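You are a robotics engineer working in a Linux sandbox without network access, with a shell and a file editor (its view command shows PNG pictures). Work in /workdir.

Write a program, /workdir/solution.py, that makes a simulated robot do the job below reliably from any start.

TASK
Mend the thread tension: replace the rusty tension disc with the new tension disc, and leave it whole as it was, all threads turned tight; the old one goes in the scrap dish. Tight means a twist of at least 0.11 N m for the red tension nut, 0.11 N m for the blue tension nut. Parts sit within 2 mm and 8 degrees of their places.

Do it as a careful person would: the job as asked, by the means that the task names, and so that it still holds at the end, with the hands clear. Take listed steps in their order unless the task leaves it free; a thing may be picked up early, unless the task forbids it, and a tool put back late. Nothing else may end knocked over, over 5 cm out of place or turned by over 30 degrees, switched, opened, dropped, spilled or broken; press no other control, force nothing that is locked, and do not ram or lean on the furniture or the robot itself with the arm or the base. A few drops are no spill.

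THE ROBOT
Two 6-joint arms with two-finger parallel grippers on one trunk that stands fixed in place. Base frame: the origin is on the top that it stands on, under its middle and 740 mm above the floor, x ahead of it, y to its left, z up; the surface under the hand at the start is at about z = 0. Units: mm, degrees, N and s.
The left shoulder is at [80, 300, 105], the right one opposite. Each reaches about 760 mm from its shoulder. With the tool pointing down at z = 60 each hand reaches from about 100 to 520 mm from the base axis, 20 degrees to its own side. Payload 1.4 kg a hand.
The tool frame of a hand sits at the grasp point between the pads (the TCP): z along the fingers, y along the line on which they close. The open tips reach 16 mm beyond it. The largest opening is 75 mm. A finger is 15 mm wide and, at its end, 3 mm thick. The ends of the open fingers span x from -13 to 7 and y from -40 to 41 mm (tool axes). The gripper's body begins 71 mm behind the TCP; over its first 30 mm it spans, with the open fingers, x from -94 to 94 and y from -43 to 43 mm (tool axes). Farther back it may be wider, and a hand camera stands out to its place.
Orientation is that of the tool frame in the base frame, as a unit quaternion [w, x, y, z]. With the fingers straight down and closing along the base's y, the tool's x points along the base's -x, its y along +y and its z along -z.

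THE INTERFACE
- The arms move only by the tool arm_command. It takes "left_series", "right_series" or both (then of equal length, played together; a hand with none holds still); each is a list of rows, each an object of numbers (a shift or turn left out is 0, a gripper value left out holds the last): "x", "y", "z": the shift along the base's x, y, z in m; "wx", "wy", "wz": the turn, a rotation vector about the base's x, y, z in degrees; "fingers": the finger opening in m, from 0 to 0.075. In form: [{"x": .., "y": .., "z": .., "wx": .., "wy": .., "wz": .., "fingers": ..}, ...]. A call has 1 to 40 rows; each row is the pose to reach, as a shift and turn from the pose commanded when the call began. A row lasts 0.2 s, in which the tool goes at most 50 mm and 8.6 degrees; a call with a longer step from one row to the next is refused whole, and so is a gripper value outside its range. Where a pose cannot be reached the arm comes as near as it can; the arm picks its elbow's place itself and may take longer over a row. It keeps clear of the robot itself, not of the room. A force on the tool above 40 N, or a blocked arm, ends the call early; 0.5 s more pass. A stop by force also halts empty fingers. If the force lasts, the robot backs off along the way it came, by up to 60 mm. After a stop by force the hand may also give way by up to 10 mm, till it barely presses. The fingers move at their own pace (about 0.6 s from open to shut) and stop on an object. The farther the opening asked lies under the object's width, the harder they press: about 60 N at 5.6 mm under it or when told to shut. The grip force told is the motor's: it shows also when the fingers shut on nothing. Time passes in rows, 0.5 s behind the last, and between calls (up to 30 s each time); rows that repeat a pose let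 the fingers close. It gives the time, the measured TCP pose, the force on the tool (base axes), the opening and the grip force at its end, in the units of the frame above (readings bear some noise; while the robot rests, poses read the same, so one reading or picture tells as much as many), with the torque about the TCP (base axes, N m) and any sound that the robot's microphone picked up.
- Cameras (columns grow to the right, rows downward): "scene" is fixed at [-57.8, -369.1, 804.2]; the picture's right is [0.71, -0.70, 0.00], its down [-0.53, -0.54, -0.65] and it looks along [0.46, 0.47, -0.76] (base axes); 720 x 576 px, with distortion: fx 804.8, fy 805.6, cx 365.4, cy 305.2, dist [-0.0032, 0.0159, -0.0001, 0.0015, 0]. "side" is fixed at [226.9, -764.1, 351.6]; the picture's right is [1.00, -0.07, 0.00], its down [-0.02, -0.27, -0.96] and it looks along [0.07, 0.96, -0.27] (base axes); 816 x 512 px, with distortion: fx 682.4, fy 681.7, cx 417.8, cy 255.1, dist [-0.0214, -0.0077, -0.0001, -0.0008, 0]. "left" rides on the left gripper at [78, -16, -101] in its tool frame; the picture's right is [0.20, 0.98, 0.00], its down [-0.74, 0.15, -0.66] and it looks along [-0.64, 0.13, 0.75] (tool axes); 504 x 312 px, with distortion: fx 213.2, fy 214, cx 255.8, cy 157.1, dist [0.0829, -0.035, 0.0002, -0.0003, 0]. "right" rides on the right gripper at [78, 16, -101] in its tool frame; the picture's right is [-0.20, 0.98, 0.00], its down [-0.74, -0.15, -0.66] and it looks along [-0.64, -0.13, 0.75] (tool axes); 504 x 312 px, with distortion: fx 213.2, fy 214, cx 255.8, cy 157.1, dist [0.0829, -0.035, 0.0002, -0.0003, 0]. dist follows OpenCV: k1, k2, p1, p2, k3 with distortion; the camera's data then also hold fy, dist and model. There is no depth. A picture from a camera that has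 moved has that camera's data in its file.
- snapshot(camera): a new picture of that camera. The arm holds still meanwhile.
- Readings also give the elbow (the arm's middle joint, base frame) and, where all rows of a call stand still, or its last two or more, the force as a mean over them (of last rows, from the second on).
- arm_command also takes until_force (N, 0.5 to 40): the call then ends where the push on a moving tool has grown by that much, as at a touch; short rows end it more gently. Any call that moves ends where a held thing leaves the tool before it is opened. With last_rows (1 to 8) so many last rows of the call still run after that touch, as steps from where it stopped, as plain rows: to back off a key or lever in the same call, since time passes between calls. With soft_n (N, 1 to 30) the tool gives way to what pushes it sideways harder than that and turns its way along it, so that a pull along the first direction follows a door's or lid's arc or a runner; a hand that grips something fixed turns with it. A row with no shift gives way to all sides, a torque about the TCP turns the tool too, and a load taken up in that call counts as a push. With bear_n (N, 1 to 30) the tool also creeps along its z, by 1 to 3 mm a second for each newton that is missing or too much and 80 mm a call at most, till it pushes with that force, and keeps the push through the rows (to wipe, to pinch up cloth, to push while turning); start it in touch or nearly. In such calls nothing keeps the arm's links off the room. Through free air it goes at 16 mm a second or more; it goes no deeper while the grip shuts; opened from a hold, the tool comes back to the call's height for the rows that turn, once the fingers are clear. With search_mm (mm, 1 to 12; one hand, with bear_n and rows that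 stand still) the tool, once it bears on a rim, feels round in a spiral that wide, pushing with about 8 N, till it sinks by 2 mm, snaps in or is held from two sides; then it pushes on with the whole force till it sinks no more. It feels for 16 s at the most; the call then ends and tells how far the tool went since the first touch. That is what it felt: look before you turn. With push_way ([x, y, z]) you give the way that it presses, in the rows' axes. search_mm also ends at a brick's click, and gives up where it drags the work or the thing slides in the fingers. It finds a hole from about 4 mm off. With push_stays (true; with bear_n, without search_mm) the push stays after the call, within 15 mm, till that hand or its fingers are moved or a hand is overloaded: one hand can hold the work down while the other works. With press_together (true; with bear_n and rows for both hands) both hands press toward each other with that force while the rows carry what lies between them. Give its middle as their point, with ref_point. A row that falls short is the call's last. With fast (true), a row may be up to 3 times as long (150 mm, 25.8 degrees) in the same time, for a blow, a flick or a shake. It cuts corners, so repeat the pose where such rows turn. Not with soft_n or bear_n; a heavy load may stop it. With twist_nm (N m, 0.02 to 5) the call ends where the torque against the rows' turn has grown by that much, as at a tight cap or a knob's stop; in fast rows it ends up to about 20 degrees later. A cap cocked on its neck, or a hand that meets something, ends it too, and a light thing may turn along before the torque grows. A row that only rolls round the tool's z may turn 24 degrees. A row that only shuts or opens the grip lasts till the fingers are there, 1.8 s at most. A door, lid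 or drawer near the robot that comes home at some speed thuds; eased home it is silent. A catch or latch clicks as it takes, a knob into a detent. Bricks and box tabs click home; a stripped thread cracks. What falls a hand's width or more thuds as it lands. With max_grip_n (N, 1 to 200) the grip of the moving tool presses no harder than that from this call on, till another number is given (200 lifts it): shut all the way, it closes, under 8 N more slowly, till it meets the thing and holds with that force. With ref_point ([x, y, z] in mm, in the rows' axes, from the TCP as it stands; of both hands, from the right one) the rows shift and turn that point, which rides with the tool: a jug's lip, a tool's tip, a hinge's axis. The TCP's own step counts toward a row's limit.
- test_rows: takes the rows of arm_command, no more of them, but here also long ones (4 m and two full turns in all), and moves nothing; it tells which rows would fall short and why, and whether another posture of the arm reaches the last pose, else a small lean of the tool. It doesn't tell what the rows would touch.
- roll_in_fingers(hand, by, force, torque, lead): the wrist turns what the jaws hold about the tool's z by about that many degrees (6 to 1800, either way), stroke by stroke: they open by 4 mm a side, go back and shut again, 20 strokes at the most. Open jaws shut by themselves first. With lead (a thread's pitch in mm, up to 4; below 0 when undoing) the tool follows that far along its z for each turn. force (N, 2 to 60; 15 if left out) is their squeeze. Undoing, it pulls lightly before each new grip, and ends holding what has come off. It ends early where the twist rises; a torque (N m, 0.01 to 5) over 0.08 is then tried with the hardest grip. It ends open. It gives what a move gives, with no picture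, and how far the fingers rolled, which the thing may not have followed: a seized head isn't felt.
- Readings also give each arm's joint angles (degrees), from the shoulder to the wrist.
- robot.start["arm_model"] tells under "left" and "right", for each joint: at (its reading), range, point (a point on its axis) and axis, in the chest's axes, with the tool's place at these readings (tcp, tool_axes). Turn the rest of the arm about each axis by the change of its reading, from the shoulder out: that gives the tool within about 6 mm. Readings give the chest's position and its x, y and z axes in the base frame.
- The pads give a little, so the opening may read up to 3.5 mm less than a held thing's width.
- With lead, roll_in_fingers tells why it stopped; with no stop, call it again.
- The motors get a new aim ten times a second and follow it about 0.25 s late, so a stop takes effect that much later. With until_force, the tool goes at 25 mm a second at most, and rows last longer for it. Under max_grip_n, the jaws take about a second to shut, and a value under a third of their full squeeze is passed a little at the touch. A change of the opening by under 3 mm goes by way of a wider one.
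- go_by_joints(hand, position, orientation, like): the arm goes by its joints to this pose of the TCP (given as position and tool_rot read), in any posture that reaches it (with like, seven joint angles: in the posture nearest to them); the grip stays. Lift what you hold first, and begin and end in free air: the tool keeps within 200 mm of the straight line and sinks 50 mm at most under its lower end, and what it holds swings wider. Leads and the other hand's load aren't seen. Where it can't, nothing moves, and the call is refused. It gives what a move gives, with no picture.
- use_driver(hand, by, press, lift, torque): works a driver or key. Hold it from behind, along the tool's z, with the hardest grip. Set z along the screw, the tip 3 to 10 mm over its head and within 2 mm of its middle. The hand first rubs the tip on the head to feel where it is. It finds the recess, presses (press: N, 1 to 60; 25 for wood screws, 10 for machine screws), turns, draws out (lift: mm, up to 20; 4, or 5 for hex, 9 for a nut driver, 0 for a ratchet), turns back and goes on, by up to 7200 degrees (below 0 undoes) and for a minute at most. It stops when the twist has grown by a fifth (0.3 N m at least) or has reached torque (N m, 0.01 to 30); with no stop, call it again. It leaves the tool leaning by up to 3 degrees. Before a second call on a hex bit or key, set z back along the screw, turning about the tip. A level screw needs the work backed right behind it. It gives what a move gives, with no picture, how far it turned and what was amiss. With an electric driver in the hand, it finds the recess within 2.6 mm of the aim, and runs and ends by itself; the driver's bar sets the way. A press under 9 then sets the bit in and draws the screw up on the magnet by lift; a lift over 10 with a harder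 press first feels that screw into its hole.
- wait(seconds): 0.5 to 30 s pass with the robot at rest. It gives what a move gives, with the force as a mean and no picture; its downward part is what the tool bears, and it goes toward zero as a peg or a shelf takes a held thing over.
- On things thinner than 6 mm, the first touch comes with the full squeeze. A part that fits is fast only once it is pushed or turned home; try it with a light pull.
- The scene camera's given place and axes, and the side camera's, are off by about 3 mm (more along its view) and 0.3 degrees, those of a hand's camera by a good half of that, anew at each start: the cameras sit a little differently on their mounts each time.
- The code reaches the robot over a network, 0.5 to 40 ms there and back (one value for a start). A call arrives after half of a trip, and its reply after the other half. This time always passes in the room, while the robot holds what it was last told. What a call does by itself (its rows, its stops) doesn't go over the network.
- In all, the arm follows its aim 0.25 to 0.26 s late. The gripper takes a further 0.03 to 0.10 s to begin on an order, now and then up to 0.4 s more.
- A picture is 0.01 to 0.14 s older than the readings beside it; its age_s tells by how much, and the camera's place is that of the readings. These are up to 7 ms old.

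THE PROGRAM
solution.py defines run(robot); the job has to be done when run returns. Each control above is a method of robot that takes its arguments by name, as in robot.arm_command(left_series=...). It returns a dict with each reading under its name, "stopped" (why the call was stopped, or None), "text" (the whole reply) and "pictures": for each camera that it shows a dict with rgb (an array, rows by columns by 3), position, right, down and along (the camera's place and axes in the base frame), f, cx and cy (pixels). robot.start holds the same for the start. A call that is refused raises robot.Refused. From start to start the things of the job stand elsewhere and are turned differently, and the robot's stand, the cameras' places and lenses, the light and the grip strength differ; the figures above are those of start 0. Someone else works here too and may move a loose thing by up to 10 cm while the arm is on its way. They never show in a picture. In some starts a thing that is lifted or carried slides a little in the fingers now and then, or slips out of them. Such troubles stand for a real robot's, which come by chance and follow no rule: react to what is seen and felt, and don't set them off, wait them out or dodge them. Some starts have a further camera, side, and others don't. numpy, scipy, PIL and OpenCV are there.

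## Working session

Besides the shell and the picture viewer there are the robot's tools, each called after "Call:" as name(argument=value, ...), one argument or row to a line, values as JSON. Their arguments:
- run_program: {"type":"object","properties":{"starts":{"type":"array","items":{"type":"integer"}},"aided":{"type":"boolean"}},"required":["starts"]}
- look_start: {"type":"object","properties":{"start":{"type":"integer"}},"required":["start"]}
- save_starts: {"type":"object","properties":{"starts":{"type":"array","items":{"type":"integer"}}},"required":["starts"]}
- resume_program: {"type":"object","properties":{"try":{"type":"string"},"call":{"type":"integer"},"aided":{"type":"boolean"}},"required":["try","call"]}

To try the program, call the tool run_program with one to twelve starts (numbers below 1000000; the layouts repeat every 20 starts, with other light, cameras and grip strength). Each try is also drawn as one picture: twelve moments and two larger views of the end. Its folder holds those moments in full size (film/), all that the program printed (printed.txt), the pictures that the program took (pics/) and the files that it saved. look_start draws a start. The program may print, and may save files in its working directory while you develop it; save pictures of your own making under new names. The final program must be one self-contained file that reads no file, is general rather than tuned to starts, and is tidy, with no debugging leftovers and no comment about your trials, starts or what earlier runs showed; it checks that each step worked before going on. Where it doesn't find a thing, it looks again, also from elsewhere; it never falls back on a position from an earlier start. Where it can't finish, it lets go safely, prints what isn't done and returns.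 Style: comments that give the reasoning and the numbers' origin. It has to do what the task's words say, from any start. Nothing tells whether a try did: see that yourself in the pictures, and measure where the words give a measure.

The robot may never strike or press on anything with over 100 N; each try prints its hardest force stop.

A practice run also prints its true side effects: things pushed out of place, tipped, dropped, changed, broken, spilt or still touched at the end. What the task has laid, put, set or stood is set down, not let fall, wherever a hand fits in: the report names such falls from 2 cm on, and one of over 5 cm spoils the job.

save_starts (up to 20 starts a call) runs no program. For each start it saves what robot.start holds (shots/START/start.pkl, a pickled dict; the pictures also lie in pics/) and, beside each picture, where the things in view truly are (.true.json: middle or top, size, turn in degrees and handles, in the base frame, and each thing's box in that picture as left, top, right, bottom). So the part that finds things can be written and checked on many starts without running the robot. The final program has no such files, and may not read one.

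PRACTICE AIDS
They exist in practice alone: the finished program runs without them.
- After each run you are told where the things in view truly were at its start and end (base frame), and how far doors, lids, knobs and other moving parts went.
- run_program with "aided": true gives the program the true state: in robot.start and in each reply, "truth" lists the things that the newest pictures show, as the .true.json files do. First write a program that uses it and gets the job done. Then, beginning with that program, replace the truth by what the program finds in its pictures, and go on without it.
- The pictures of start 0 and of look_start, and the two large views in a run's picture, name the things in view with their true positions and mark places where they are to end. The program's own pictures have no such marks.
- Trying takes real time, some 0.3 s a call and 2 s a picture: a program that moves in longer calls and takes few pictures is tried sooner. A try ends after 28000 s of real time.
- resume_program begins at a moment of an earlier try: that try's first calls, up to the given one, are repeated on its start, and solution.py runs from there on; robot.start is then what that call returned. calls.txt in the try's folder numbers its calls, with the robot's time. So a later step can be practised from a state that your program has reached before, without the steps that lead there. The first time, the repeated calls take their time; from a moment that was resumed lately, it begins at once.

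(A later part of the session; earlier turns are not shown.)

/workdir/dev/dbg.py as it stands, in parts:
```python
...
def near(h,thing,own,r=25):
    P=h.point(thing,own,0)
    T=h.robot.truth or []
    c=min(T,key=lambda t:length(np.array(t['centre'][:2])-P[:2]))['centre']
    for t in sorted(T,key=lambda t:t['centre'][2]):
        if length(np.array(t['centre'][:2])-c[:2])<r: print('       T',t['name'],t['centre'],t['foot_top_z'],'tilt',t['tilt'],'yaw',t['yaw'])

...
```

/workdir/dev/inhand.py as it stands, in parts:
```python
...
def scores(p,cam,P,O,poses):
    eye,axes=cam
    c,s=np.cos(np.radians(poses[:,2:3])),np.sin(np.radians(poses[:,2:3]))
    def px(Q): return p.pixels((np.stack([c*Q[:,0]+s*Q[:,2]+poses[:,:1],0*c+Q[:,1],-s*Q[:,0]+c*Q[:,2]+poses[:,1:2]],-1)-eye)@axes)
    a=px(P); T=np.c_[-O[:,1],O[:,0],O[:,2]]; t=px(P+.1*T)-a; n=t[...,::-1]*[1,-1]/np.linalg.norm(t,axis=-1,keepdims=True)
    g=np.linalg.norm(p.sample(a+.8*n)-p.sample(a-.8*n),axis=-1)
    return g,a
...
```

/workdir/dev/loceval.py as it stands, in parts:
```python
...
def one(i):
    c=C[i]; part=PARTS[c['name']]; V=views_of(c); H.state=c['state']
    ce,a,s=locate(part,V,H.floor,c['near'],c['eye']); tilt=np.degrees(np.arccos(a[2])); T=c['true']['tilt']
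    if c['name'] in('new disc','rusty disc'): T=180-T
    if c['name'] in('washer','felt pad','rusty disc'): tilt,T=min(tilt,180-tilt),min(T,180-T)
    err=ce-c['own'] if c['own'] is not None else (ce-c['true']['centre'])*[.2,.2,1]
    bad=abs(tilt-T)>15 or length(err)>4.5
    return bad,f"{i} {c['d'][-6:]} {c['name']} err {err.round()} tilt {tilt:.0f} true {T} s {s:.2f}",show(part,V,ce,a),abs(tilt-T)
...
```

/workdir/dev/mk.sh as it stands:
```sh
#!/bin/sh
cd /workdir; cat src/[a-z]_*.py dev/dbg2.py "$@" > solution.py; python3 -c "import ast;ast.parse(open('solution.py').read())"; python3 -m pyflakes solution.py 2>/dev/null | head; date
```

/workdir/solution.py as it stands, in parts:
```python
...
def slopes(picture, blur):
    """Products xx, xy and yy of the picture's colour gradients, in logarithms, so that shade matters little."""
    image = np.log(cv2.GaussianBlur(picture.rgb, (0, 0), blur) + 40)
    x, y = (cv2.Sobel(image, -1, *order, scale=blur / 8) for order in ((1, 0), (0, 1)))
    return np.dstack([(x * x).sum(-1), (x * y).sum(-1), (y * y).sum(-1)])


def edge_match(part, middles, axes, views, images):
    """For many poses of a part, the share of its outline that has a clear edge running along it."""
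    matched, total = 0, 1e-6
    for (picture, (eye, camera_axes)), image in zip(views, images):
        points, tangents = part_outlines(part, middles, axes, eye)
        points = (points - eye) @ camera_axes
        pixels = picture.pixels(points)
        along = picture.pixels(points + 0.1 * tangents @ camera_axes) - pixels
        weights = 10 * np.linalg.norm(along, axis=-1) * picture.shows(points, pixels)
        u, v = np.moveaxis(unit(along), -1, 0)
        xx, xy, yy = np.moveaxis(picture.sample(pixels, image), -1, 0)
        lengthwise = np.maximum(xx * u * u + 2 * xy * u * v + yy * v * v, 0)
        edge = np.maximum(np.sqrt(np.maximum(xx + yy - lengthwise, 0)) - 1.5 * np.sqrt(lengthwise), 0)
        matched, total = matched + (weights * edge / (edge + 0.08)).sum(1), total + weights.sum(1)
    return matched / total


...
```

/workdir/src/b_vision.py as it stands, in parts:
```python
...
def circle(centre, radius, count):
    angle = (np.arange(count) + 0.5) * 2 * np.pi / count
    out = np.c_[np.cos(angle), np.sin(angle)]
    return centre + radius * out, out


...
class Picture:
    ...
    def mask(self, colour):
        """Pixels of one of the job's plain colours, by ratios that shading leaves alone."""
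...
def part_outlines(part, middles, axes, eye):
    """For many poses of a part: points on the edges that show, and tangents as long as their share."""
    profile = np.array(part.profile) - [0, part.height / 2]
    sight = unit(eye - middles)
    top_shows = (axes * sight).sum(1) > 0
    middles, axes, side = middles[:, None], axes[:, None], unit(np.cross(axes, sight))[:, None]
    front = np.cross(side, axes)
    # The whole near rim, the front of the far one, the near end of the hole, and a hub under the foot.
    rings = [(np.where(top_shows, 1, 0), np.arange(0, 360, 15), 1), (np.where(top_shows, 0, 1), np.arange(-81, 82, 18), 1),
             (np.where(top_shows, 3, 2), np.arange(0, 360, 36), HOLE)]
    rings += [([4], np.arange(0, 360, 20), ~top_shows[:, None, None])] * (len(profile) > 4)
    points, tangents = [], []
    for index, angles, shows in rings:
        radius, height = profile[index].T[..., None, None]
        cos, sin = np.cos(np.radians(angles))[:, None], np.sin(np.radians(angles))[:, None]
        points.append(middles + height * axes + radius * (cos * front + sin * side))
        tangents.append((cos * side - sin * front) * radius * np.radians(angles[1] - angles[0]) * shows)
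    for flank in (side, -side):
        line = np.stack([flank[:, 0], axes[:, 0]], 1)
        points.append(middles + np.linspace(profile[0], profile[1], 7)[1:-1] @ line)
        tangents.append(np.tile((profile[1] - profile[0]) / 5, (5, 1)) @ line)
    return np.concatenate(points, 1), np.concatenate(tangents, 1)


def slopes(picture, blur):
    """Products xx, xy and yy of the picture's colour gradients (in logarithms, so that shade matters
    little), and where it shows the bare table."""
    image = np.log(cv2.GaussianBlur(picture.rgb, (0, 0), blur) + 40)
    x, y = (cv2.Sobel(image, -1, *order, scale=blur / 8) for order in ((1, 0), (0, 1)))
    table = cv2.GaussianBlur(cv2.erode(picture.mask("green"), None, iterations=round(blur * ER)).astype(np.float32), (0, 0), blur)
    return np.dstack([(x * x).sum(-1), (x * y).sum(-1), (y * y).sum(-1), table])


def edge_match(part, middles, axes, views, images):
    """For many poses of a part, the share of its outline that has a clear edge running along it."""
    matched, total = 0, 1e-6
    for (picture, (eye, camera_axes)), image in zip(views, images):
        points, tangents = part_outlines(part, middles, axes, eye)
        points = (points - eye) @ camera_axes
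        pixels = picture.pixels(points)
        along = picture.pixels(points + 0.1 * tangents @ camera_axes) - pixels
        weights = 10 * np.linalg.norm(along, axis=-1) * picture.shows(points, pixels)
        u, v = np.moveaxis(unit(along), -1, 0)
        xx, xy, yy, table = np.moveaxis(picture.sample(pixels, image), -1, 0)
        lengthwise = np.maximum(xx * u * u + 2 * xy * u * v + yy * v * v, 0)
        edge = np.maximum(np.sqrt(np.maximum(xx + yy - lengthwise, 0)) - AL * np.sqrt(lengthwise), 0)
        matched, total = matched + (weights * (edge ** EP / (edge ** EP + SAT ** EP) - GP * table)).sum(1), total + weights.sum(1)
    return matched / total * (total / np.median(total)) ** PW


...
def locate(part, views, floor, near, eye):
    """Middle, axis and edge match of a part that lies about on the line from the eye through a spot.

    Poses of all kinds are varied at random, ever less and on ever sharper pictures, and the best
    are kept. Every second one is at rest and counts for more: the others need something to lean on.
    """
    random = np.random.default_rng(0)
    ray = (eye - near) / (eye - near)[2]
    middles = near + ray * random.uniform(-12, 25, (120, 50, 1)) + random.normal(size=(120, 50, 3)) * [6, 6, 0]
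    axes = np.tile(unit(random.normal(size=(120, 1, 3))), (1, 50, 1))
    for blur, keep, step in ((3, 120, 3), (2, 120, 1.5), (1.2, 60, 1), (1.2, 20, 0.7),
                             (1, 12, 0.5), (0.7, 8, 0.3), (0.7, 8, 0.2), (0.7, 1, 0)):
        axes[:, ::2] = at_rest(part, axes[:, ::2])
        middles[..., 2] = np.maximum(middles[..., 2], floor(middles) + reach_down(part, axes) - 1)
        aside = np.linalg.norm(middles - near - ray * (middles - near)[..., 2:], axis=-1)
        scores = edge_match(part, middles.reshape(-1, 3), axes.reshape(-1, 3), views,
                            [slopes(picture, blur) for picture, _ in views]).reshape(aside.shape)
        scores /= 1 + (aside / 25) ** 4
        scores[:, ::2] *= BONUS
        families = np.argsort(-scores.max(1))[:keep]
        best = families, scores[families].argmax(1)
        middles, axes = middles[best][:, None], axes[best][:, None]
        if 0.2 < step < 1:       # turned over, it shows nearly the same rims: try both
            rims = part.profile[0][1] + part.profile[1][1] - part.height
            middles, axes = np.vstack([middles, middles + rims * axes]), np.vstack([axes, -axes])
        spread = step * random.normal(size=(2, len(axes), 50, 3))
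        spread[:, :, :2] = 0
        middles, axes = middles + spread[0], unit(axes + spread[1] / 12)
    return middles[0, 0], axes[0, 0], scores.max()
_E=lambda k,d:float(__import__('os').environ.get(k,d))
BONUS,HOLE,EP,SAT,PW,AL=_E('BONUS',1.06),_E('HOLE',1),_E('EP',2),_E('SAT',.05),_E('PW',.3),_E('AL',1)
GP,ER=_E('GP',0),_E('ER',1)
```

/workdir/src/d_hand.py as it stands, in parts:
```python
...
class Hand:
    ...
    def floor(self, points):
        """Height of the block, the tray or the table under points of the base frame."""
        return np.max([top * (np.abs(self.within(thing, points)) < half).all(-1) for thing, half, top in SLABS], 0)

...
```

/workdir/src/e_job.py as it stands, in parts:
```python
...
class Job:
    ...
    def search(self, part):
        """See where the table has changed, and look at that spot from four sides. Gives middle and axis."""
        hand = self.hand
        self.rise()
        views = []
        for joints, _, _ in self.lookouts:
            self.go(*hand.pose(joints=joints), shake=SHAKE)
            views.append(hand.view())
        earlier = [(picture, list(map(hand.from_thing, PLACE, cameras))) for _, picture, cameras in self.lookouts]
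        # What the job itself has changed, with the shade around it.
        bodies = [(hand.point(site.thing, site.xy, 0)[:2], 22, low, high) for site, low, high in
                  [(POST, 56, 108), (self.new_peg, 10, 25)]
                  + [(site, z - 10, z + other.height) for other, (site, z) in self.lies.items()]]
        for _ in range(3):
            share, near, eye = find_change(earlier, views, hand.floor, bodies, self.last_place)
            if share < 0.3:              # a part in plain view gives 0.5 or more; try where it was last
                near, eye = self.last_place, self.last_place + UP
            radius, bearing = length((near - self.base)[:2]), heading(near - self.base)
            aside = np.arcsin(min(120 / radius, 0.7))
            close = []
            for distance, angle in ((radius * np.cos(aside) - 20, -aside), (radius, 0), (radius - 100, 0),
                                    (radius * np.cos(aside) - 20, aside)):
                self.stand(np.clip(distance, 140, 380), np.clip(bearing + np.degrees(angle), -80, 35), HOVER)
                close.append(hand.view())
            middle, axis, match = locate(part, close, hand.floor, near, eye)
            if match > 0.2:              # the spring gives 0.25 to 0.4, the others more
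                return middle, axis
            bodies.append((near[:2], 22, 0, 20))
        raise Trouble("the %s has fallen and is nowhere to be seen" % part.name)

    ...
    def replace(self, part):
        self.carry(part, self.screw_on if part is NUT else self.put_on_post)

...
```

View /tmp/v.png

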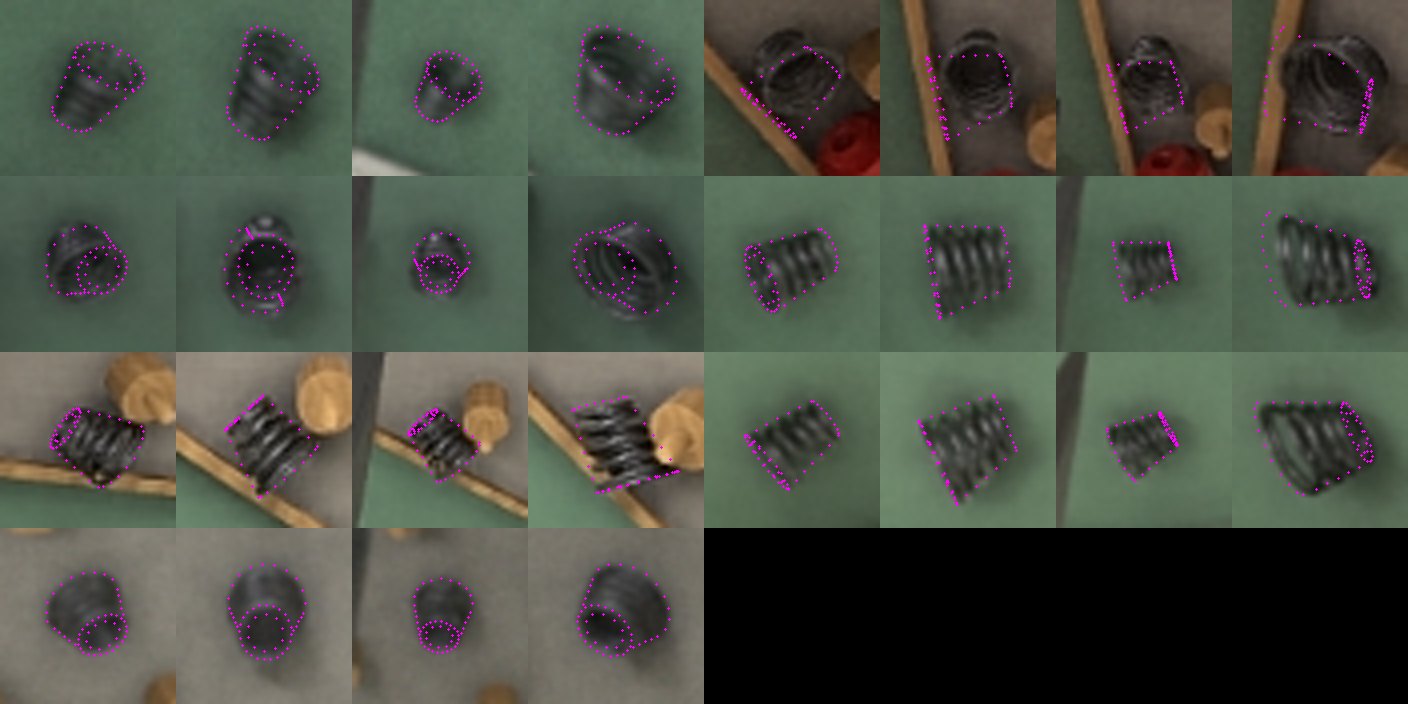

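```bash
cd /workdir && python3 - <<'E'
s=open('src/b_vision.py').read()
s=s.replace('''    """Products xx, xy and yy of the picture's colour gradients (in logarithms, so that shade matters
    little), and where it shows the bare table."""
''','''    """Products xx, xy and yy of the picture's colour gradients, in logarithms, so that shade matters little."""
''')
s=s.replace('''    table = cv2.GaussianBlur(cv2.erode(picture.mask("green"), None, iterations=round(blur * ER)).astype(np.float32), (0, 0), blur)
    return np.dstack([(x * x).sum(-1), (x * y).sum(-1), (y * y).sum(-1), table])
''','''    return np.dstack([(x * x).sum(-1), (x * y).sum(-1), (y * y).sum(-1)])
''')
s=s.replace("xx, xy, yy, table = np.moveaxis","xx, xy, yy = np.moveaxis")
s=s.replace('''        edge = np.maximum(np.sqrt(np.maximum(xx + yy - lengthwise, 0)) - AL * np.sqrt(lengthwise), 0)
        matched, total = matched + (weights * (edge ** EP / (edge ** EP + SAT ** EP) - GP * table)).sum(1), total + weights.sum(1)
    return matched / total * (total / np.median(total)) ** PW
''','''        edge = np.maximum(np.sqrt(np.maximum(xx + yy - lengthwise, 0)) - np.sqrt(lengthwise), 0)
        matched += (weights * edge ** 2 / (edge ** 2 + 0.05 ** 2)).sum(1)       # grain stays under 0.05
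        total += weights.sum(1)
    # A short outline fits by chance more easily than a long one.
    return matched / total * (total / np.median(total)) ** 0.3
''')
s=s.replace("np.arange(0, 360, 36), HOLE)","np.arange(0, 360, 36), 1)")
s=s.replace('''    are kept. Every second one is at rest and counts for more: the others need something to lean on.
    """
''','''    are kept. Every second one is at rest and counts for more: the others need something to lean on.
    """
    at_rest_bonus = 1.06 if floor(circle(near[:2], 30, 12)[0]).any() else 1.5
''')
s=s.replace("*= BONUS","*= at_rest_bonus")
s=s.replace("return middles[0, 0], axes[0, 0], scores.max()","return middles[0, 0], axes[0, 0], scores.max() / at_rest_bonus")
s=s[:s.index("_E=lambda")]
open('src/b_vision.py','w').write(s)
E
tail -32 src/b_vision.py; ALL=1 python3 dev/loceval.py | tr '|' '\n' | awk '{print $1,$3,$(NF-4),$(NF-2),$NF}' | tr '\n' ';'
```

```text
def locate(part, views, floor, near, eye):
    """Middle, axis and edge match of a part that lies about on the line from the eye through a spot.

    Poses of all kinds are varied at random, ever less and on ever sharper pictures, and the best
    are kept. Every second one is at rest and counts for more: the others need something to lean on.
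    """
    at_rest_bonus = 1.06 if floor(circle(near[:2], 30, 12)[0]).any() else 1.5
    random = np.random.default_rng(0)
    ray = (eye - near) / (eye - near)[2]
    middles = near + ray * random.uniform(-12, 25, (120, 50, 1)) + random.normal(size=(120, 50, 3)) * [6, 6, 0]
    axes = np.tile(unit(random.normal(size=(120, 1, 3))), (1, 50, 1))
    for blur, keep, step in ((3, 120, 3), (2, 120, 1.5), (1.2, 60, 1), (1.2, 20, 0.7),
                             (1, 12, 0.5), (0.7, 8, 0.3), (0.7, 8, 0.2), (0.7, 1, 0)):
        axes[:, ::2] = at_rest(part, axes[:, ::2])
        middles[..., 2] = np.maximum(middles[..., 2], floor(middles) + reach_down(part, axes) - 1)
        aside = np.linalg.norm(middles - near - ray * (middles - near)[..., 2:], axis=-1)
        scores = edge_match(part, middles.reshape(-1, 3), axes.reshape(-1, 3), views,
                            [slopes(picture, blur) for picture, _ in views]).reshape(aside.shape)
        scores /= 1 + (aside / 25) ** 4
        scores[:, ::2] *= at_rest_bonus
        families = np.argsort(-scores.max(1))[:keep]
        best = families, scores[families].argmax(1)
        middles, axes = middles[best][:, None], axes[best][:, None]
        if 0.2 < step < 1:       # turned over, it shows nearly the same rims: try both
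            rims = part.profile[0][1] + part.profile[1][1] - part.height
            middles, axes = np.vstack([middles, middles + rims * axes]), np.vstack([axes, -axes])
        spread = step * random.normal(size=(2, len(axes), 50, 3))
        spread[:, :, :2] = 0
        middles, axes = middles + spread[0], unit(axes + spread[1] / 12)
    return middles[0, 0], axes[0, 0], scores.max() / at_rest_bonus
0 red 0 0 0.77;1 washer 0 0 0.84;2 cup 0 0 0.78;3 felt 45 46 0.76;4 upper 0 0 0.89;5 new 0 0 0.72;6 red 0 0 0.73;7 washer 0 0 0.69;8 spring 102 101 0.47;9 cup 13 12 0.79;10 felt 0 13 0.84;11 upper 21 14 0.64;12 new 0 0 0.86;13 red 90 90 0.57;14 washer 0 12 0.81;15 spring 102 180 0.60;16 cup 0 0 0.81;17 felt 0 0 0.92;18 upper 0 0 0.87;19 rusty 0 0 0.70;20 new 28 28 0.82;21 red 0 0 0.72;22 washer 0 0 0.72;23 spring 180 180 0.34;24 cup 0 0 0.75;25 felt 0 0 0.91;26 upper 0 0 0.81;27 rusty 0 0 0.81;28 new 0 0 0.90;29 red 0 0 0.78;30 washer 0 20 0.80;31 spring 102 101 0.44;32 cup 0 0 0.76;33 felt 55 54 0.69;34 upper 0 0 0.83;35 new 180 180 0.62;36 red 90 90 0.60;37 washer 0 0 0.87;38 spring 102 101 0.55;39 cup 0 0 0.79;40 felt 0 0 0.93;41 upper 0 0 0.73;42 new 0 0 0.85;43 red 0 0 0.69;44 washer 0 0 0.82;45 spring 102 101 0.53;46 cup 0 0 0.84;47 felt 0 0 0.92;48 upper 0 0 0.76;49 new 180 180 0.81;50 washer 0 0 0.70;51 cup 0 0 0.69;52 cup 0 0 0.80;53 felt 0 11 0.82;54 red 0 0 0.70;55 red 0 0 0.77;56 washer 0 0 0.66;57 spring 0 0 0.65;58 upper 146 37 0.86;59 upper 0 0 0.93;60 red 0 0 0.80;61 cup 0 0 0.76;62 rusty 0 0 0.79;63 red 180 180 0.74;64 red 180 180 0.74;65 red 90 90 0.61;66 red 90 90 0.56;67 red 90 90 0.65;68 red 90 90 0.56;69 red 90 90 0.64;70 red 90 90 0.57;5 of bad 71 7;
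```

```bash
cd /workdir && sed -i 's|if match > 0.2:              # the spring gives 0.25 to 0.4, the others more|if match > 0.25:             # the see-through spring gives 0.35 or more, the others 0.55|' src/e_job.py && grep -n "match >" src/e_job.py && dev/mk.sh dev/inj.py
```

```text
395:            if match > 0.25:             # the see-through spring gives 0.35 or more, the others 0.55
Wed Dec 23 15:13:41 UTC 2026
```

Call:
run_program(
  starts=[20,22,24,29],
  aided=true,
)

```text
start 20: the program ran to its end; ended at 269 s after 169 calls; force stops 0; side effects: none; picture: runs/032_start20/film.png
truly, at the start (base frame, mm): tension block middle [340.0, 38.0, 52.0], turned -90.0 degrees; felt pad middle [341.0, 83.0, 54.0], turned -90.0 degrees; tension disc middle [287.0, 213.0, 22.0], turned -90.0 degrees; tension disc middle [341.0, 83.0, 61.0], turned -90.0 degrees; felt pad middle [341.0, 83.0, 65.0], turned -90.0 degrees; spring cup middle [341.0, 83.0, 70.0], turned -90.0 degrees; cone spring middle [341.0, 83.0, 79.0], turned -90.0 degrees; stop washer middle [341.0, 83.0, 90.0], turned -90.0 degrees; felt pad middle [340.0, -7.0, 54.0], turned -90.0 degrees; tension disc middle [340.0, -7.0, 58.0], turned -90.0 degrees; tension disc middle [340.0, -7.0, 61.0], turned -90.0 degrees; felt pad middle [340.0, -7.0, 65.0], turned -90.0 degrees; spring cup middle [340.0, -7.0, 71.0], turned -90.0 degrees; cone spring middle [340.0, -7.0, 79.0], turned -90.0 degrees; stop washer middle [340.0, -7.0, 90.0], turned -90.0 degrees; red tension nut middle [341.0, 83.0, 100.0], turned -90.0 degrees
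truly, at the end (base frame, mm): tension block middle [340.0, 38.0, 52.0], turned -90.0 degrees; tension disc middle [304.0, 213.0, 22.0], turned -104.0 degrees; tension disc middle [341.0, 83.0, 61.0], turned -90.0 degrees; felt pad middle [341.0, 83.0, 65.0], turned -90.0 degrees; spring cup middle [341.0, 83.0, 70.0], turned -90.0 degrees; cone spring middle [341.0, 83.0, 79.0], turned -90.0 degrees; stop washer middle [341.0, 83.0, 90.0], turned -90.0 degrees; felt pad middle [340.0, -7.0, 54.0], turned -90.0 degrees; tension disc middle [340.0, -7.0, 58.0], turned -90.0 degrees; tension disc middle [340.0, -7.0, 61.0], turned -90.0 degrees; felt pad middle [340.0, -7.0, 65.0], turned -90.0 degrees; spring cup middle [340.0, -7.0, 71.0], turned -90.0 degrees; cone spring middle [340.0, -7.0, 79.0], turned -90.0 degrees; stop washer middle [340.0, -7.0, 90.0], turned -90.0 degrees; red tension nut middle [381.0, 347.0, 14.0], turned -86.0 degrees; blue tension nut middle [340.0, -7.0, 99.0], turned -90.0 degrees
[151 244s] !! FAILED ['z34']
Stopped: the hand does not come to its place over the tray.
Not done: take off the red nut; take off the washer; take off the spring; take off the cup; take off the felt pad; take off the upper disc; take off the rusty disc; put on the new disc; put on the upper disc; put on the felt pad; put on the cup; put on the spring; put on the washer; put on the red nut; tighten the blue nut.
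[169 269s] real 557 in calls 547

start 22: the program ran to its end; ended at 1162 s after 721 calls; force stops 0; side effects: none; picture: runs/032_start22/film.png
truly, at the start (base frame, mm): tension block middle [297.0, 101.0, 52.0], turned -87.0 degrees; felt pad middle [294.0, 146.0, 54.0], turned -87.0 degrees; tension disc middle [296.0, 282.0, 22.0], turned -87.0 degrees; tension disc middle [294.0, 146.0, 61.0], turned -87.0 degrees; felt pad middle [294.0, 146.0, 65.0], turned -87.0 degrees; spring cup middle [294.0, 146.0, 70.0], turned -87.0 degrees; cone spring middle [294.0, 146.0, 79.0], turned -87.0 degrees; stop washer middle [294.0, 146.0, 90.0], turned -87.0 degrees; felt pad middle [300.0, 57.0, 54.0], turned -87.0 degrees; tension disc middle [300.0, 57.0, 58.0], turned -87.0 degrees; tension disc middle [300.0, 57.0, 61.0], turned -87.0 degrees; felt pad middle [300.0, 57.0, 65.0], turned -87.0 degrees; spring cup middle [300.0, 57.0, 71.0], turned -87.0 degrees; cone spring middle [300.0, 57.0, 79.0], turned -87.0 degrees; stop washer middle [300.0, 57.0, 90.0], turned -87.0 degrees; red tension nut middle [294.0, 146.0, 100.0], turned -87.0 degrees
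truly, at the end (base frame, mm): tension block middle [297.0, 101.0, 52.0], turned -87.0 degrees; felt pad middle [294.0, 147.0, 54.0], turned -89.0 degrees; tension disc middle [295.0, 147.0, 58.0], turned -108.0 degrees; tension disc middle [456.0, 430.0, 2.0], turned -143.0 degrees; felt pad middle [377.0, 286.0, 22.0], turned -76.0 degrees; spring cup middle [369.0, 347.0, 24.0], turned -64.0 degrees; cone spring middle [331.0, 373.0, 15.0], turned -65.0 degrees; stop washer middle [293.0, 399.0, 22.0], turned -156.0 degrees; felt pad middle [300.0, 57.0, 54.0], turned -87.0 degrees; tension disc middle [300.0, 57.0, 58.0], turned -87.0 degrees; tension disc middle [300.0, 57.0, 61.0], turned -87.0 degrees; felt pad middle [300.0, 57.0, 65.0], turned -87.0 degrees; spring cup middle [300.0, 57.0, 71.0], turned -87.0 degrees; cone spring middle [300.0, 57.0, 79.0], turned -87.0 degrees; stop washer middle [300.0, 57.0, 90.0], turned -87.0 degrees; red tension nut middle [287.0, 458.0, 28.0], turned -180.0 degrees
With the red nut: a part has slipped out of the fingers.
[120 210s] !!  red nut ok ['z39', '0', 'w24']
With the washer: a part has slipped out of the fingers.
[174 290s] !!  washer ok ['z41', '0', 'w21']
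With the cup: a part has slipped out of the fingers.
With the felt pad: a part has slipped out of the fingers.
With the upper disc: a part has slipped out of the fingers.
[333 511s] !!  upper disc ok ['z28', '0', 'w30']
With the rusty disc: a part has slipped out of the fingers.
[374 578s] !!  rusty disc ok ['z23', '0']
With the new disc: a part has slipped out of the fingers.
With the upper disc: a part has slipped out of the fingers.
With the upper disc: the upper disc is not where it should be.
[718 1158s] !! FAILED ['z107', 'w6', 'w6', 'w6', 'w6', '180', 'w31', '71(true 180) FAR', 'w15', '180', 'w0', '180', 'w30', '180', 'w30', '180', 'w0', '180', 'w30', '180', 'w30']
Stopped: the fallen upper disc cannot be taken up right side up.
Not done: put on the upper disc; put on the felt pad; put on the cup; put on the spring; put on the washer; put on the red nut; tighten the blue nut.
[721 1162s] real 1433 in calls 1356

start 24: the program ran to its end; ended at 1029 s after 650 calls; force stops 0; side effects: none; picture: runs/032_start24/film.png
truly, at the start (base frame, mm): tension block middle [142.0, 84.0, 52.0], turned -86.0 degrees; tension disc middle [175.0, 266.0, 22.0], turned -85.0 degrees; tension disc middle [139.0, 129.0, 61.0], turned -86.0 degrees; felt pad middle [139.0, 129.0, 65.0], turned -86.0 degrees; spring cup middle [139.0, 129.0, 70.0], turned -86.0 degrees; cone spring middle [139.0, 129.0, 79.0], turned -86.0 degrees; stop washer middle [139.0, 129.0, 90.0], turned -86.0 degrees; tension disc middle [145.0, 39.0, 58.0], turned -86.0 degrees; tension disc middle [145.0, 39.0, 61.0], turned -86.0 degrees; felt pad middle [145.0, 39.0, 65.0], turned -86.0 degrees; spring cup middle [145.0, 39.0, 71.0], turned -86.0 degrees; cone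 spring middle [145.0, 39.0, 79.0], turned -86.0 degrees; stop washer middle [145.0, 39.0, 90.0], turned -86.0 degrees; red tension nut middle [139.0, 129.0, 100.0], turned -86.0 degrees; blue tension nut middle [145.0, 39.0, 99.0], turned -86.0 degrees; rusty tension disc middle [139.0, 129.0, 58.0], turned -86.0 degrees
truly, at the end (base frame, mm): tension block middle [142.0, 84.0, 52.0], turned -86.0 degrees; felt pad middle [139.0, 129.0, 54.0], turned -88.0 degrees; tension disc middle [107.0, 163.0, 32.0], turned -141.0 degrees; felt pad middle [240.0, 336.0, 22.0], turned -138.0 degrees; spring cup middle [246.0, 276.0, 24.0], turned 146.0 degrees; cone spring middle [203.0, 363.0, 15.0], turned -15.0 degrees; stop washer middle [235.0, 396.0, 22.0], turned -67.0 degrees; tension disc middle [145.0, 39.0, 58.0], turned -86.0 degrees; tension disc middle [145.0, 39.0, 61.0], turned -86.0 degrees; felt pad middle [145.0, 39.0, 65.0], turned -86.0 degrees; spring cup middle [145.0, 39.0, 71.0], turned -86.0 degrees; cone spring middle [145.0, 39.0, 79.0], turned -86.0 degrees; stop washer middle [145.0, 39.0, 90.0], turned -86.0 degrees; red tension nut middle [230.0, 455.0, 28.0], turned -154.0 degrees; blue tension nut middle [145.0, 39.0, 99.0], turned -86.0 degrees; rusty tension disc middle [295.0, 148.0, 6.0], turned -98.0 degrees
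With the red nut: a part has slipped out of the fingers.
[114 207s] !!  red nut ok ['z37', '0', 'w24']
With the washer: a part has slipped out of the fingers.
With the cup: a part has slipped out of the fingers.
[246 415s] !!  cup ok ['z36', '11(true 0)', 'w29', '0', 'w28']
With the felt pad: a part has slipped out of the fingers.
[316 520s] !!  felt pad ok ['z38', '0', 'w26']
With the upper disc: a part has slipped out of the fingers.
[368 604s] !!  upper disc ok ['z36', '0', 'w31']
With the rusty disc: a part has slipped out of the fingers.
With the rusty disc: a part has slipped out of the fingers.
With the new disc: a part has slipped out of the fingers.
With the new disc: the new disc is not where it should be.
[647 1026s] !! FAILED ['z107', 'w26', 'w26', 'w26', 'w26', '180', 'w0', '180', 'w0', '180', 'w0', '180', 'w0', '180', 'w0', '180', 'w0', '180', 'w0', '180', 'w0']
Stopped: the fallen new disc cannot be taken up right side up.
Not done: put on the new disc; put on the upper disc; put on the felt pad; put on the cup; put on the spring; put on the washer; put on the red nut; tighten the blue nut.
[650 1029s] real 1306 in calls 1233

start 29: the program ran to its end; ended at 1097 s after 658 calls; force stops 0; side effects: none; picture: runs/032_start29/film.png
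truly, at the start (base frame, mm): tension block middle [231.0, 79.0, 52.0], turned -71.0 degrees; felt pad middle [216.0, 122.0, 54.0], turned -71.0 degrees; tension disc middle [283.0, 267.0, 22.0], turned -96.0 degrees; tension disc middle [216.0, 122.0, 61.0], turned -71.0 degrees; felt pad middle [216.0, 122.0, 65.0], turned -71.0 degrees; spring cup middle [216.0, 122.0, 70.0], turned -71.0 degrees; cone spring middle [216.0, 122.0, 79.0], turned -71.0 degrees; stop washer middle [216.0, 122.0, 90.0], turned -71.0 degrees; felt pad middle [246.0, 37.0, 54.0], turned -71.0 degrees; tension disc middle [246.0, 37.0, 58.0], turned -71.0 degrees; tension disc middle [246.0, 37.0, 61.0], turned -71.0 degrees; felt pad middle [246.0, 37.0, 65.0], turned -71.0 degrees; spring cup middle [246.0, 37.0, 71.0], turned -71.0 degrees; cone spring middle [246.0, 37.0, 79.0], turned -71.0 degrees; stop washer middle [246.0, 37.0, 90.0], turned -71.0 degrees; red tension nut middle [216.0, 122.0, 100.0], turned -71.0 degrees
truly, at the end (base frame, mm): tension block middle [231.0, 79.0, 52.0], turned -71.0 degrees; felt pad middle [217.0, 122.0, 54.0], turned -71.0 degrees; tension disc middle [301.0, 259.0, 22.0], turned -93.0 degrees; tension disc middle [303.0, 320.0, 22.0], turned -142.0 degrees; felt pad middle [372.0, 315.0, 22.0], turned -86.0 degrees; spring cup middle [370.0, 254.0, 24.0], turned 108.0 degrees; cone spring middle [338.0, 347.0, 15.0], turned -149.0 degrees; stop washer middle [308.0, 439.0, 22.0], turned -110.0 degrees; felt pad middle [246.0, 37.0, 54.0], turned -71.0 degrees; tension disc middle [246.0, 37.0, 58.0], turned -71.0 degrees; tension disc middle [246.0, 37.0, 61.0], turned -71.0 degrees; felt pad middle [246.0, 37.0, 65.0], turned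 -71.0 degrees; spring cup middle [246.0, 37.0, 71.0], turned -71.0 degrees; cone spring middle [246.0, 37.0, 79.0], turned -71.0 degrees; stop washer middle [246.0, 37.0, 90.0], turned -71.0 degrees; red tension nut middle [305.0, 379.0, 28.0], turned -148.0 degrees
With the red nut: a part has slipped out of the fingers.
[114 203s] !!  red nut ok ['z36', '0', 'w24']
With the washer: a part has slipped out of the fingers.
[171 290s] !!  washer ok ['z118', '0', 'w20']
With the spring: a part has slipped out of the fingers.
[219 367s] !!  spring ok ['z42', '0', 'w18']
With the cup: a part has slipped out of the fingers.
[301 511s] !!  cup ok ['z39', '57', 'w29', '0', 'w28']
With the felt pad: a part has slipped out of the fingers.
[365 606s] !!  felt pad ok ['z41', '0', 'w28']
With the upper disc: a part has slipped out of the fingers.
[415 686s] !!  upper disc ok ['z38', '0', 'w31']
With the rusty disc: a part has slipped out of the fingers.
With the new disc: a part has slipped out of the fingers.
[655 1093s] !! FAILED ['z101', '124(true 0) FAR', 'w0', '124(true 0) FAR', 'w0', '124(true 180) FAR', 'w0', '124(true 180) FAR', 'w0', '125(true 0) FAR', 'w0', '105(true 0) FAR', '104(true 180)', 'w0', '104(true 0) FAR', 'w0', '122(true 0) FAR', 'w0']
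Stopped: the fallen new disc cannot be taken up right side up.
Not done: put on the new disc; put on the upper disc; put on the felt pad; put on the cup; put on the spring; put on the washer; put on the red nut; tighten the blue nut.
[658 1097s] real 1330 in calls 1244
```

```bash
cd /workdir && grep -n -A48 -- "-- drop" runs/032_start20/full.txt | cut -c1-190 | head -60
```

```text
23:[92 162s] -- drop red nut at [-77. -32.] 34
24-[93 162s]      held red nut tilt 4 z [20.0, 36.0] true-est [  2.75  -8.87 -13.74] open 23.2
25-[95 165s]      held red nut tilt 4 z [22.0, 39.0] true-est [  2.27  -9.78 -13.75] open 23.2
26-[95 165s]    settled tray z 35.4 [ 0.16 -0.31  0.6 ] in 2
27-[96 167s]      contact move: foot z 33.2 lag [-0.17 -0.47  5.84]  F [2.2 0.8 7.5]
28-[97 169s]      contact move: foot z 33.3 lag [-0.69  0.55  5.86] shake F [ 0.8 -0.6  5.1]
29-[99 171s]      held red nut tilt 4 z [24.0, 42.0] true-est [  1.91  -8.13 -11.9 ] open 23.2
30-[99 171s]    load red nut [-1.09  0.   16.41] -> [-0.34  0.   16.41] open 23.2
31-[101 173s]      held red nut tilt 4 z [23.0, 40.0] true-est [  0.86  -6.66 -11.57] open 23.2
32-[101 173s]      fit tray share 0.91 n 296 shift [3.53 1.87 0.17]
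33-[101 173s]    settled tray z 35.4 [-0.04 -0.21 -0.17] in 1
34-[102 175s]      contact move: foot z 31.5 lag [-0.52 -0.69  4.11]  F [1.  0.  5.2]
35-[103 178s]      contact move: foot z 31.8 lag [-2.36  0.7   4.42] shake F [2.  0.6 4.2]
36-[105 179s]      held red nut tilt 4 z [26.0, 43.0] true-est [ -2.57   1.61 -11.86] open 23.2
37-[105 179s]    load red nut [-0.34  0.   16.41] -> [ 0.16  0.   16.41] open 23.2
38-[107 182s]      held red nut tilt 4 z [23.0, 40.0] true-est [ -1.85   2.76 -11.03] open 23.2
39-[107 182s]    settled tray z 35.4 [ 0.27 -0.29  0.23] in 1
40-[108 184s]      contact move: foot z 31.6 lag [ 0.05 -0.2   4.22]  F [-0.6  0.   5.6]
41-[109 186s]      contact move: foot z 31.9 lag [-0.88  0.1   4.52] shake F [0.5 0.5 2.4]
42-[111 188s]      held red nut tilt 4 z [26.0, 43.0] true-est [ -2.87   2.58 -11.92] open 23.2
43-[111 188s]    load red nut [ 0.16  0.   16.41] -> [ 0.41  0.   16.41] open 23.2
44-[113 190s]      held red nut tilt 4 z [23.0, 40.0] true-est [ -2.48   3.27 -10.89] open 23.2
45-[115 193s]      held red nut tilt 4 z [22.0, 39.0] true-est [ -2.82   3.1  -11.22] open 23.2
46-[117 196s]      held red nut tilt 4 z [23.0, 40.0] true-est [ -3.78   3.24 -11.27] open 23.2
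47-[119 199s]      held red nut tilt 4 z [24.0, 41.0] true-est [ -3.85   3.27 -11.5 ] open 23.2
48-[119 199s]    settled tray z 35.4 [-0.68 -0.18  0.68] in 4
49-[120 200s]      contact move: foot z 31.5 lag [-0.54  0.32  4.09]  F [1.1 0.5 5.6]
50-[121 203s]      contact move: foot z 31.8 lag [-1.46  0.53  4.39] shake F [0.8 0.  2.1]
51-[123 204s]      held red nut tilt 4 z [24.0, 41.0] true-est [ -3.2    3.52 -11.7 ] open 23.2
52-[123 204s]    load red nut [ 0.41  0.   16.41] -> [ 3.01  0.   16.41] open 23.2
53-[125 207s]      held red nut tilt 4 z [22.0, 39.0] true-est [ -1.32   2.51 -11.29] open 23.2
54-[127 210s]      held red nut tilt 3 z [22.0, 39.0] true-est [ -1.3    3.22 -11.36] open 23.2
55-[129 213s]      held red nut tilt 4 z [23.0, 39.0] true-est [ -0.81   3.14 -11.42] open 23.2
56-[131 215s]      held red nut tilt 4 z [23.0, 40.0] true-est [ -0.84   2.3  -11.84] open 23.2
57-[133 218s]      held red nut tilt 4 z [23.0, 40.0] true-est [ -0.83   3.38 -12.01] open 23.2
58-[135 221s]      held red nut tilt 4 z [23.0, 40.0] true-est [ -0.12   3.8  -11.15] open 23.2
59-[135 221s]    settled tray z 35.4 [4.2  0.03 0.3 ] in 6
60-[136 223s]      contact move: foot z 31.6 lag [ 2.9  -0.65  4.16]  F [-1.8  1.   4.4]
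61-[137 226s]      contact move: foot z 31.6 lag [2.01 0.25 4.2 ] shake F [-1.6 -0.1  2. ]
62-[139 227s]      held red nut tilt 4 z [25.0, 42.0] true-est [ -0.75   2.54 -12.12] open 23.2
63-[139 227s]    load red nut [ 3.01  0.   16.41] -> [ 8.31  0.   16.41] open 23.2
64-[141 230s]      held red nut tilt 4 z [23.0, 40.0] true-est [  4.61   3.07 -11.71] open 23.2
65-[141 230s]      fit tray share 0.87 n 262 shift [-3.57  1.09  0.16]
66-[143 233s]      held red nut tilt 4 z [23.0, 39.0] true-est [  5.43   2.65 -11.35] open 23.2
67-[145 235s]      held red nut tilt 4 z [23.0, 40.0] true-est [  4.76   2.53 -11.82] open 23.2
68-[147 238s]      held red nut tilt 3 z [23.0, 40.0] true-est [  4.59   3.46 -11.64] open 23.2
69-[147 238s]      fit tray share 0.88 n 267 shift [-3.03  2.47  0.08]
70-[149 241s]      held red nut tilt 4 z [23.0, 40.0] true-est [  4.85   3.5  -11.76] open 23.2
71-[149 241s]      fit tray share 0.89 n 270 shift [-3.86  2.24  0.18]
```

```bash
cd /workdir && grep -A200 -- "-- drop upper disc" runs/032_start22/full.txt | awk '/-- drop upper disc/{c++} c>=2' | grep -v "fit \|held\|contact" | cut -c1-200 | head -75;  tail -n 90 runs/032_start22/full.txt | grep -v "fit \|held\|contact" | cut -c1-200 | head -70
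```

```text
[452 688s] -- drop upper disc at [222. -37.] 107
[453 689s] == take upper disc
[460 697s]    settled block z 59.0 [ 0.09  0.19 -0.15] in 2
[461 698s]    shut 5.8
[471 710s]    settled block z 59.0 [-0.39  0.54  0.01] in 3
[472 711s]    shut 5.8
[482 724s]    settled block z 59.0 [-1.01  0.83 -0.29] in 3
[483 725s]    shut 5.8
[493 737s]    settled block z 59.0 [ 0.71 -0.09 -0.17] in 3
[494 738s]    shut 5.8
[505 758s]    change 0.71 [216. -59.]
[513 765s]    located upper disc [215. -77.] 30.5 axis [ 0.  0. -1.] match 0.57 true tilt 180 z [30.0, 34.0] off [9. 5. 1.]
[513 765s]    roll 25 r 246
[518 777s]    came down lag [ 0.45 -0.22  4.89] tips z 29.7 rot [0. 0. 0.] F [ 1.9 -1.1  7.2] q [ 33.   6. 116.  56.  90.  19.]
[519 778s]    shut 31.3
[525 794s]    came down lag [1.01 0.75 4.01] tips z 3.9 rot [ 0. -1.  0.] F [1.1 0.2 0.9] q [-27.  32.  87.  58.  90.  82.]
[535 814s]    change 0.46 [59. 39.]
[543 821s]    located upper disc [71. 30.] 20.1 axis [ 0.53 -0.78  0.32] match 0.26 true tilt 180 z [56.0, 60.0] off [ -56. -150.   38.]
[543 821s]    roll -40 r 291
[548 834s]    came down lag [ 0.11 -0.55 -0.19] tips z 15.3 rot [ 0. -0. -0.] F [-1.4 -0.3  0.4] q [  5.  16. 108.  55.  91. -37.]
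[549 835s]    shut 15.3
[559 855s]    change 0.32 [-53. 113.]
[567 863s]    located upper disc [-57. 121.] 0.8 axis [ 0.  0. -1.] match 0.84 true tilt 180 z [0.0, 4.0] off [6. 8. 1.]
[572 877s]    came down lag [-0.62 -0.03  7.21] tips z 2.5 rot [-0. -0.  0.] F [-1.4  1.5  3.5] q [-37.  41.  83.  63.  64.  69.]
[573 878s]    shut 0.0
[583 899s]    change 0.4 [ -1. 123.]
[591 907s]    located upper disc [ -5. 132.] 0.8 axis [ 0.  0. -1.] match 0.83 true tilt 180 z [0.0, 4.0] off [6. 7. 1.]
[591 907s]    roll 70 r 406
[596 919s]    came down lag [-0.19 -0.24  3.64] tips z -1.4 rot [ 0. -0. -0.] F [1.  0.4 3.6] q [-18.  36.  81.  60.  91.  62.]
[597 920s]    shut 30.3
[603 934s]    came down lag [0.38 0.02 1.89] tips z 0.4 rot [ 0. -0. -0.] F [0.1 0.1 1.8] q [-27.  34.  85.  59.  91.  82.]
[613 955s]    change 0.31 [-52. 115.]
[621 963s]    located upper disc [-59. 125.] 0.8 axis [ 0.  0. -1.] match 0.85 true tilt 180 z [0.0, 4.0] off [6. 8. 1.]
[626 977s]    came down lag [-0.64  0.65  6.86] tips z 2.1 rot [ 0. -0.  0.] F [-2.9 -0.6  4.4] q [-37.  42.  81.  64.  64.  69.]
[627 978s]    shut 30.3
[633 996s]    came down lag [1.56 0.6  1.75] tips z 14.9 rot [ 0. -0.  0.] F [0.1 0.  2.4] q [ -36.   35.   86.   63.   41. -101.]
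[643 1017s]    change 0.33 [-39. 119.]
[651 1025s]    located upper disc [-44. 129.] 0.8 axis [ 0.  0. -1.] match 0.84 true tilt 180 z [0.0, 4.0] off [6. 8. 1.]
[656 1038s]    came down lag [-0.19  1.54  6.87] tips z 2.1 rot [-0. -0.  0.] F [0.7 0.9 4.8] q [-35.  41.  83.  62.  64.  72.]
[657 1040s]    shut 0.0
[667 1061s]    change 0.35 [-10. 139.]
[675 1069s]    located upper disc [-13. 150.] 0.8 axis [ 0.  0. -1.] match 0.83 true tilt 180 z [0.0, 4.0] off [6. 7. 1.]
[675 1069s]    roll 70 r 424
[680 1081s]    came down lag [1.02 0.95 3.14] tips z -1.9 rot [ 0. -0.  0.] F [1.7 0.  4.6] q [-19.  41.  73.  64.  91.  63.]
[681 1082s]    shut 30.3
[687 1096s]    came down lag [0.01 1.07 0.69] tips z -1.1 rot [ 0. -0.  0.] F [0.2 0.7 1.8] q [-27.  34.  86.  58.  91.  82.]
[697 1117s]    change 0.3 [-55. 115.]
[705 1125s]    located upper disc [-60. 125.] 1.4 axis [ 0.  0. -1.] match 0.84 
[710 1138s]    came down lag [0.12 0.73 6.57] tips z 2.5 rot [-1. -0.  0.] F [0.9 2.3 4.1] q [-37.  43.  80.  64.  64.  69.]
[711 1139s]    shut 29.9
[717 1157s]    came down lag [0.82 0.48 2.32] tips z 14.4 rot [ 0. -0. -0.] F [-1.  -0.4  2.4] q [ -36.   36.   86.   63.   41. -101.]
[718 1158s] !! FAILED ['z107', 'w6', 'w6', 'w6', 'w6', '180', 'w31', '71(true 180) FAR', 'w15', '180', 'w0', '180', 'w30', '180', 'w30', '180', 'w0', '180', 'w30', '180', 'w30']
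[721 1162s] real 1433 in calls 1356
[525 794s]    came down lag [1.01 0.75 4.01] tips z 3.9 rot [ 0. -1.  0.] F [1.1 0.2 0.9] q [-27.  32.  87.  58.  90.  82.]
[535 814s]    change 0.46 [59. 39.]
[543 821s]    located upper disc [71. 30.] 20.1 axis [ 0.53 -0.78  0.32] match 0.26 true tilt 180 z [56.0, 60.0] off [ -56. -150.   38.]
[543 821s]    roll -40 r 291
[548 834s]    came down lag [ 0.11 -0.55 -0.19] tips z 15.3 rot [ 0. -0. -0.] F [-1.4 -0.3  0.4] q [  5.  16. 108.  55.  91. -37.]
[549 835s]    shut 15.3
[559 855s]    change 0.32 [-53. 113.]
[567 863s]    located upper disc [-57. 121.] 0.8 axis [ 0.  0. -1.] match 0.84 true tilt 180 z [0.0, 4.0] off [6. 8. 1.]
[572 877s]    came down lag [-0.62 -0.03  7.21] tips z 2.5 rot [-0. -0.  0.] F [-1.4  1.5  3.5] q [-37.  41.  83.  63.  64.  69.]
[573 878s]    shut 0.0
[583 899s]    change 0.4 [ -1. 123.]
[591 907s]    located upper disc [ -5. 132.] 0.8 axis [ 0.  0. -1.] match 0.83 true tilt 180 z [0.0, 4.0] off [6. 7. 1.]
[591 907s]    roll 70 r 406
[596 919s]    came down lag [-0.19 -0.24  3.64] tips z -1.4 rot [ 0. -0. -0.] F [1.  0.4 3.6] q [-18.  36.  81.  60.  91.  62.]
[597 920s]    shut 30.3
[603 934s]    came down lag [0.38 0.02 1.89] tips z 0.4 rot [ 0. -0. -0.] F [0.1 0.1 1.8] q [-27.  34.  85.  59.  91.  82.]
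[613 955s]    change 0.31 [-52. 115.]
[621 963s]    located upper disc [-59. 125.] 0.8 axis [ 0.  0. -1.] match 0.85 true tilt 180 z [0.0, 4.0] off [6. 8. 1.]
[626 977s]    came down lag [-0.64  0.65  6.86] tips z 2.1 rot [ 0. -0.  0.] F [-2.9 -0.6  4.4] q [-37.  42.  81.  64.  64.  69.]
[627 978s]    shut 30.3
[633 996s]    came down lag [1.56 0.6  1.75] tips z 14.9 rot [ 0. -0.  0.] F [0.1 0.  2.4] q [ -36.   35.   86.   63.   41. -101.]
[643 1017s]    change 0.33 [-39. 119.]
[651 1025s]    located upper disc [-44. 129.] 0.8 axis [ 0.  0. -1.] match 0.84 true tilt 180 z [0.0, 4.0] off [6. 8. 1.]
[656 1038s]    came down lag [-0.19  1.54  6.87] tips z 2.1 rot [-0. -0.  0.] F [0.7 0.9 4.8] q [-35.  41.  83.  62.  64.  72.]
[657 1040s]    shut 0.0
[667 1061s]    change 0.35 [-10. 139.]
[675 1069s]    located upper disc [-13. 150.] 0.8 axis [ 0.  0. -1.] match 0.83 true tilt 180 z [0.0, 4.0] off [6. 7. 1.]
[675 1069s]    roll 70 r 424
[680 1081s]    came down lag [1.02 0.95 3.14] tips z -1.9 rot [ 0. -0.  0.] F [1.7 0.  4.6] q [-19.  41.  73.  64.  91.  63.]
[681 1082s]    shut 30.3
[687 1096s]    came down lag [0.01 1.07 0.69] tips z -1.1 rot [ 0. -0.  0.] F [0.2 0.7 1.8] q [-27.  34.  86.  58.  91.  82.]
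[697 1117s]    change 0.3 [-55. 115.]
[705 1125s]    located upper disc [-60. 125.] 1.4 axis [ 0.  0. -1.] match 0.84 
[710 1138s]    came down lag [0.12 0.73 6.57] tips z 2.5 rot [-1. -0.  0.] F [0.9 2.3 4.1] q [-37.  43.  80.  64.  64.  69.]
[711 1139s]    shut 29.9
[717 1157s]    came down lag [0.82 0.48 2.32] tips z 14.4 rot [ 0. -0. -0.] F [-1.  -0.4  2.4] q [ -36.   36.   86.   63.   41. -101.]
[718 1158s] !! FAILED ['z107', 'w6', 'w6', 'w6', 'w6', '180', 'w31', '71(true 180) FAR', 'w15', '180', 'w0', '180', 'w30', '180', 'w30', '180', 'w0', '180', 'w30', '180', 'w30']
[721 1162s] real 1433 in calls 1356
```

```bash
cd /workdir && for d in runs/0[0-2]*_start*; do if grep -qi "left the\|leaves\|slipped\|no longer" $d/printed.txt $d/full.txt 2>/dev/null; then echo $d: $(grep -hi "left the\|leaves\|slipped\|no longer" $d/printed.txt $d/full.txt 2>/dev/null| head -1 | cut -c1-150); fi; done; ls -d runs/0[0-2]*_start* | wc -l; for d in runs/0[12]*_start*; do echo -n "$(basename $d):$(tail -1 $d/calls.txt | awk '{print $1}') "; done
```

```text
runs/016_start1: [63 118s] >> arm_command ['stopped in row 9 (left hand): the held thing left the tool; the commanded pose is now the measured one']
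runs/024_start1: [109 179s] !!!! TROUBLE the spring slipped out of the fingers opening 0.0
runs/024_start18: [66 128s] >> arm_command ['stopped in row 11 (left hand): the held thing left the tool; the commanded pose is now the measured one']
runs/029_start109: Stopped: the felt pad slipped out of the fingers.
93
010_start13:21 011_start13:95 012_start13:316 013_start13:351 014_start13:305 015_start1:120 015_start13:114 015_start3:118 016_start1:64 016_start13:216 016_start4:113 016_start7:102 017_start13:199 018_start4:162 019_start0:426 019_start10:430 019_start11:468 019_start12:482 019_start13:396 019_start2:420 019_start3:359 019_start4:421 019_start5:425 019_start6:438 019_start8:406 019_start9:434 020_start3:130 021_start3:117 022_start3:128 023_start3:158 024_start1:423 024_start14:433 024_start15:475 024_start16:469 024_start17:430 024_start18:429 024_start19:468 024_start21:455 024_start23:346 024_start27:454 024_start38:392 024_start7:486 025_start1:4 025_start38:4 025_start40:4 025_start41:4 025_start42:4 025_start43:4 025_start44:4 025_start45:4 025_start46:4 025_start47:4 025_start54:4 025_start58:4 026_start1:435 026_start38:477 026_start40:488 026_start41:495 026_start42:426 026_start43:427 026_start44:436 026_start45:432 026_start46:444 026_start47:535 026_start54:527 026_start58:420 027_start2:207 028_start0:229 028_start1:216 028_start13:203 028_start3:194 028_start5:6 028_start9:196 029_start100:442 029_start101:448 029_start102:411 029_start103:439 029_start104:434 029_start105:483 029_start106:441 029_start107:496 029_start108:455 029_start109:155 029_start110:481 029_start111:456 
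```

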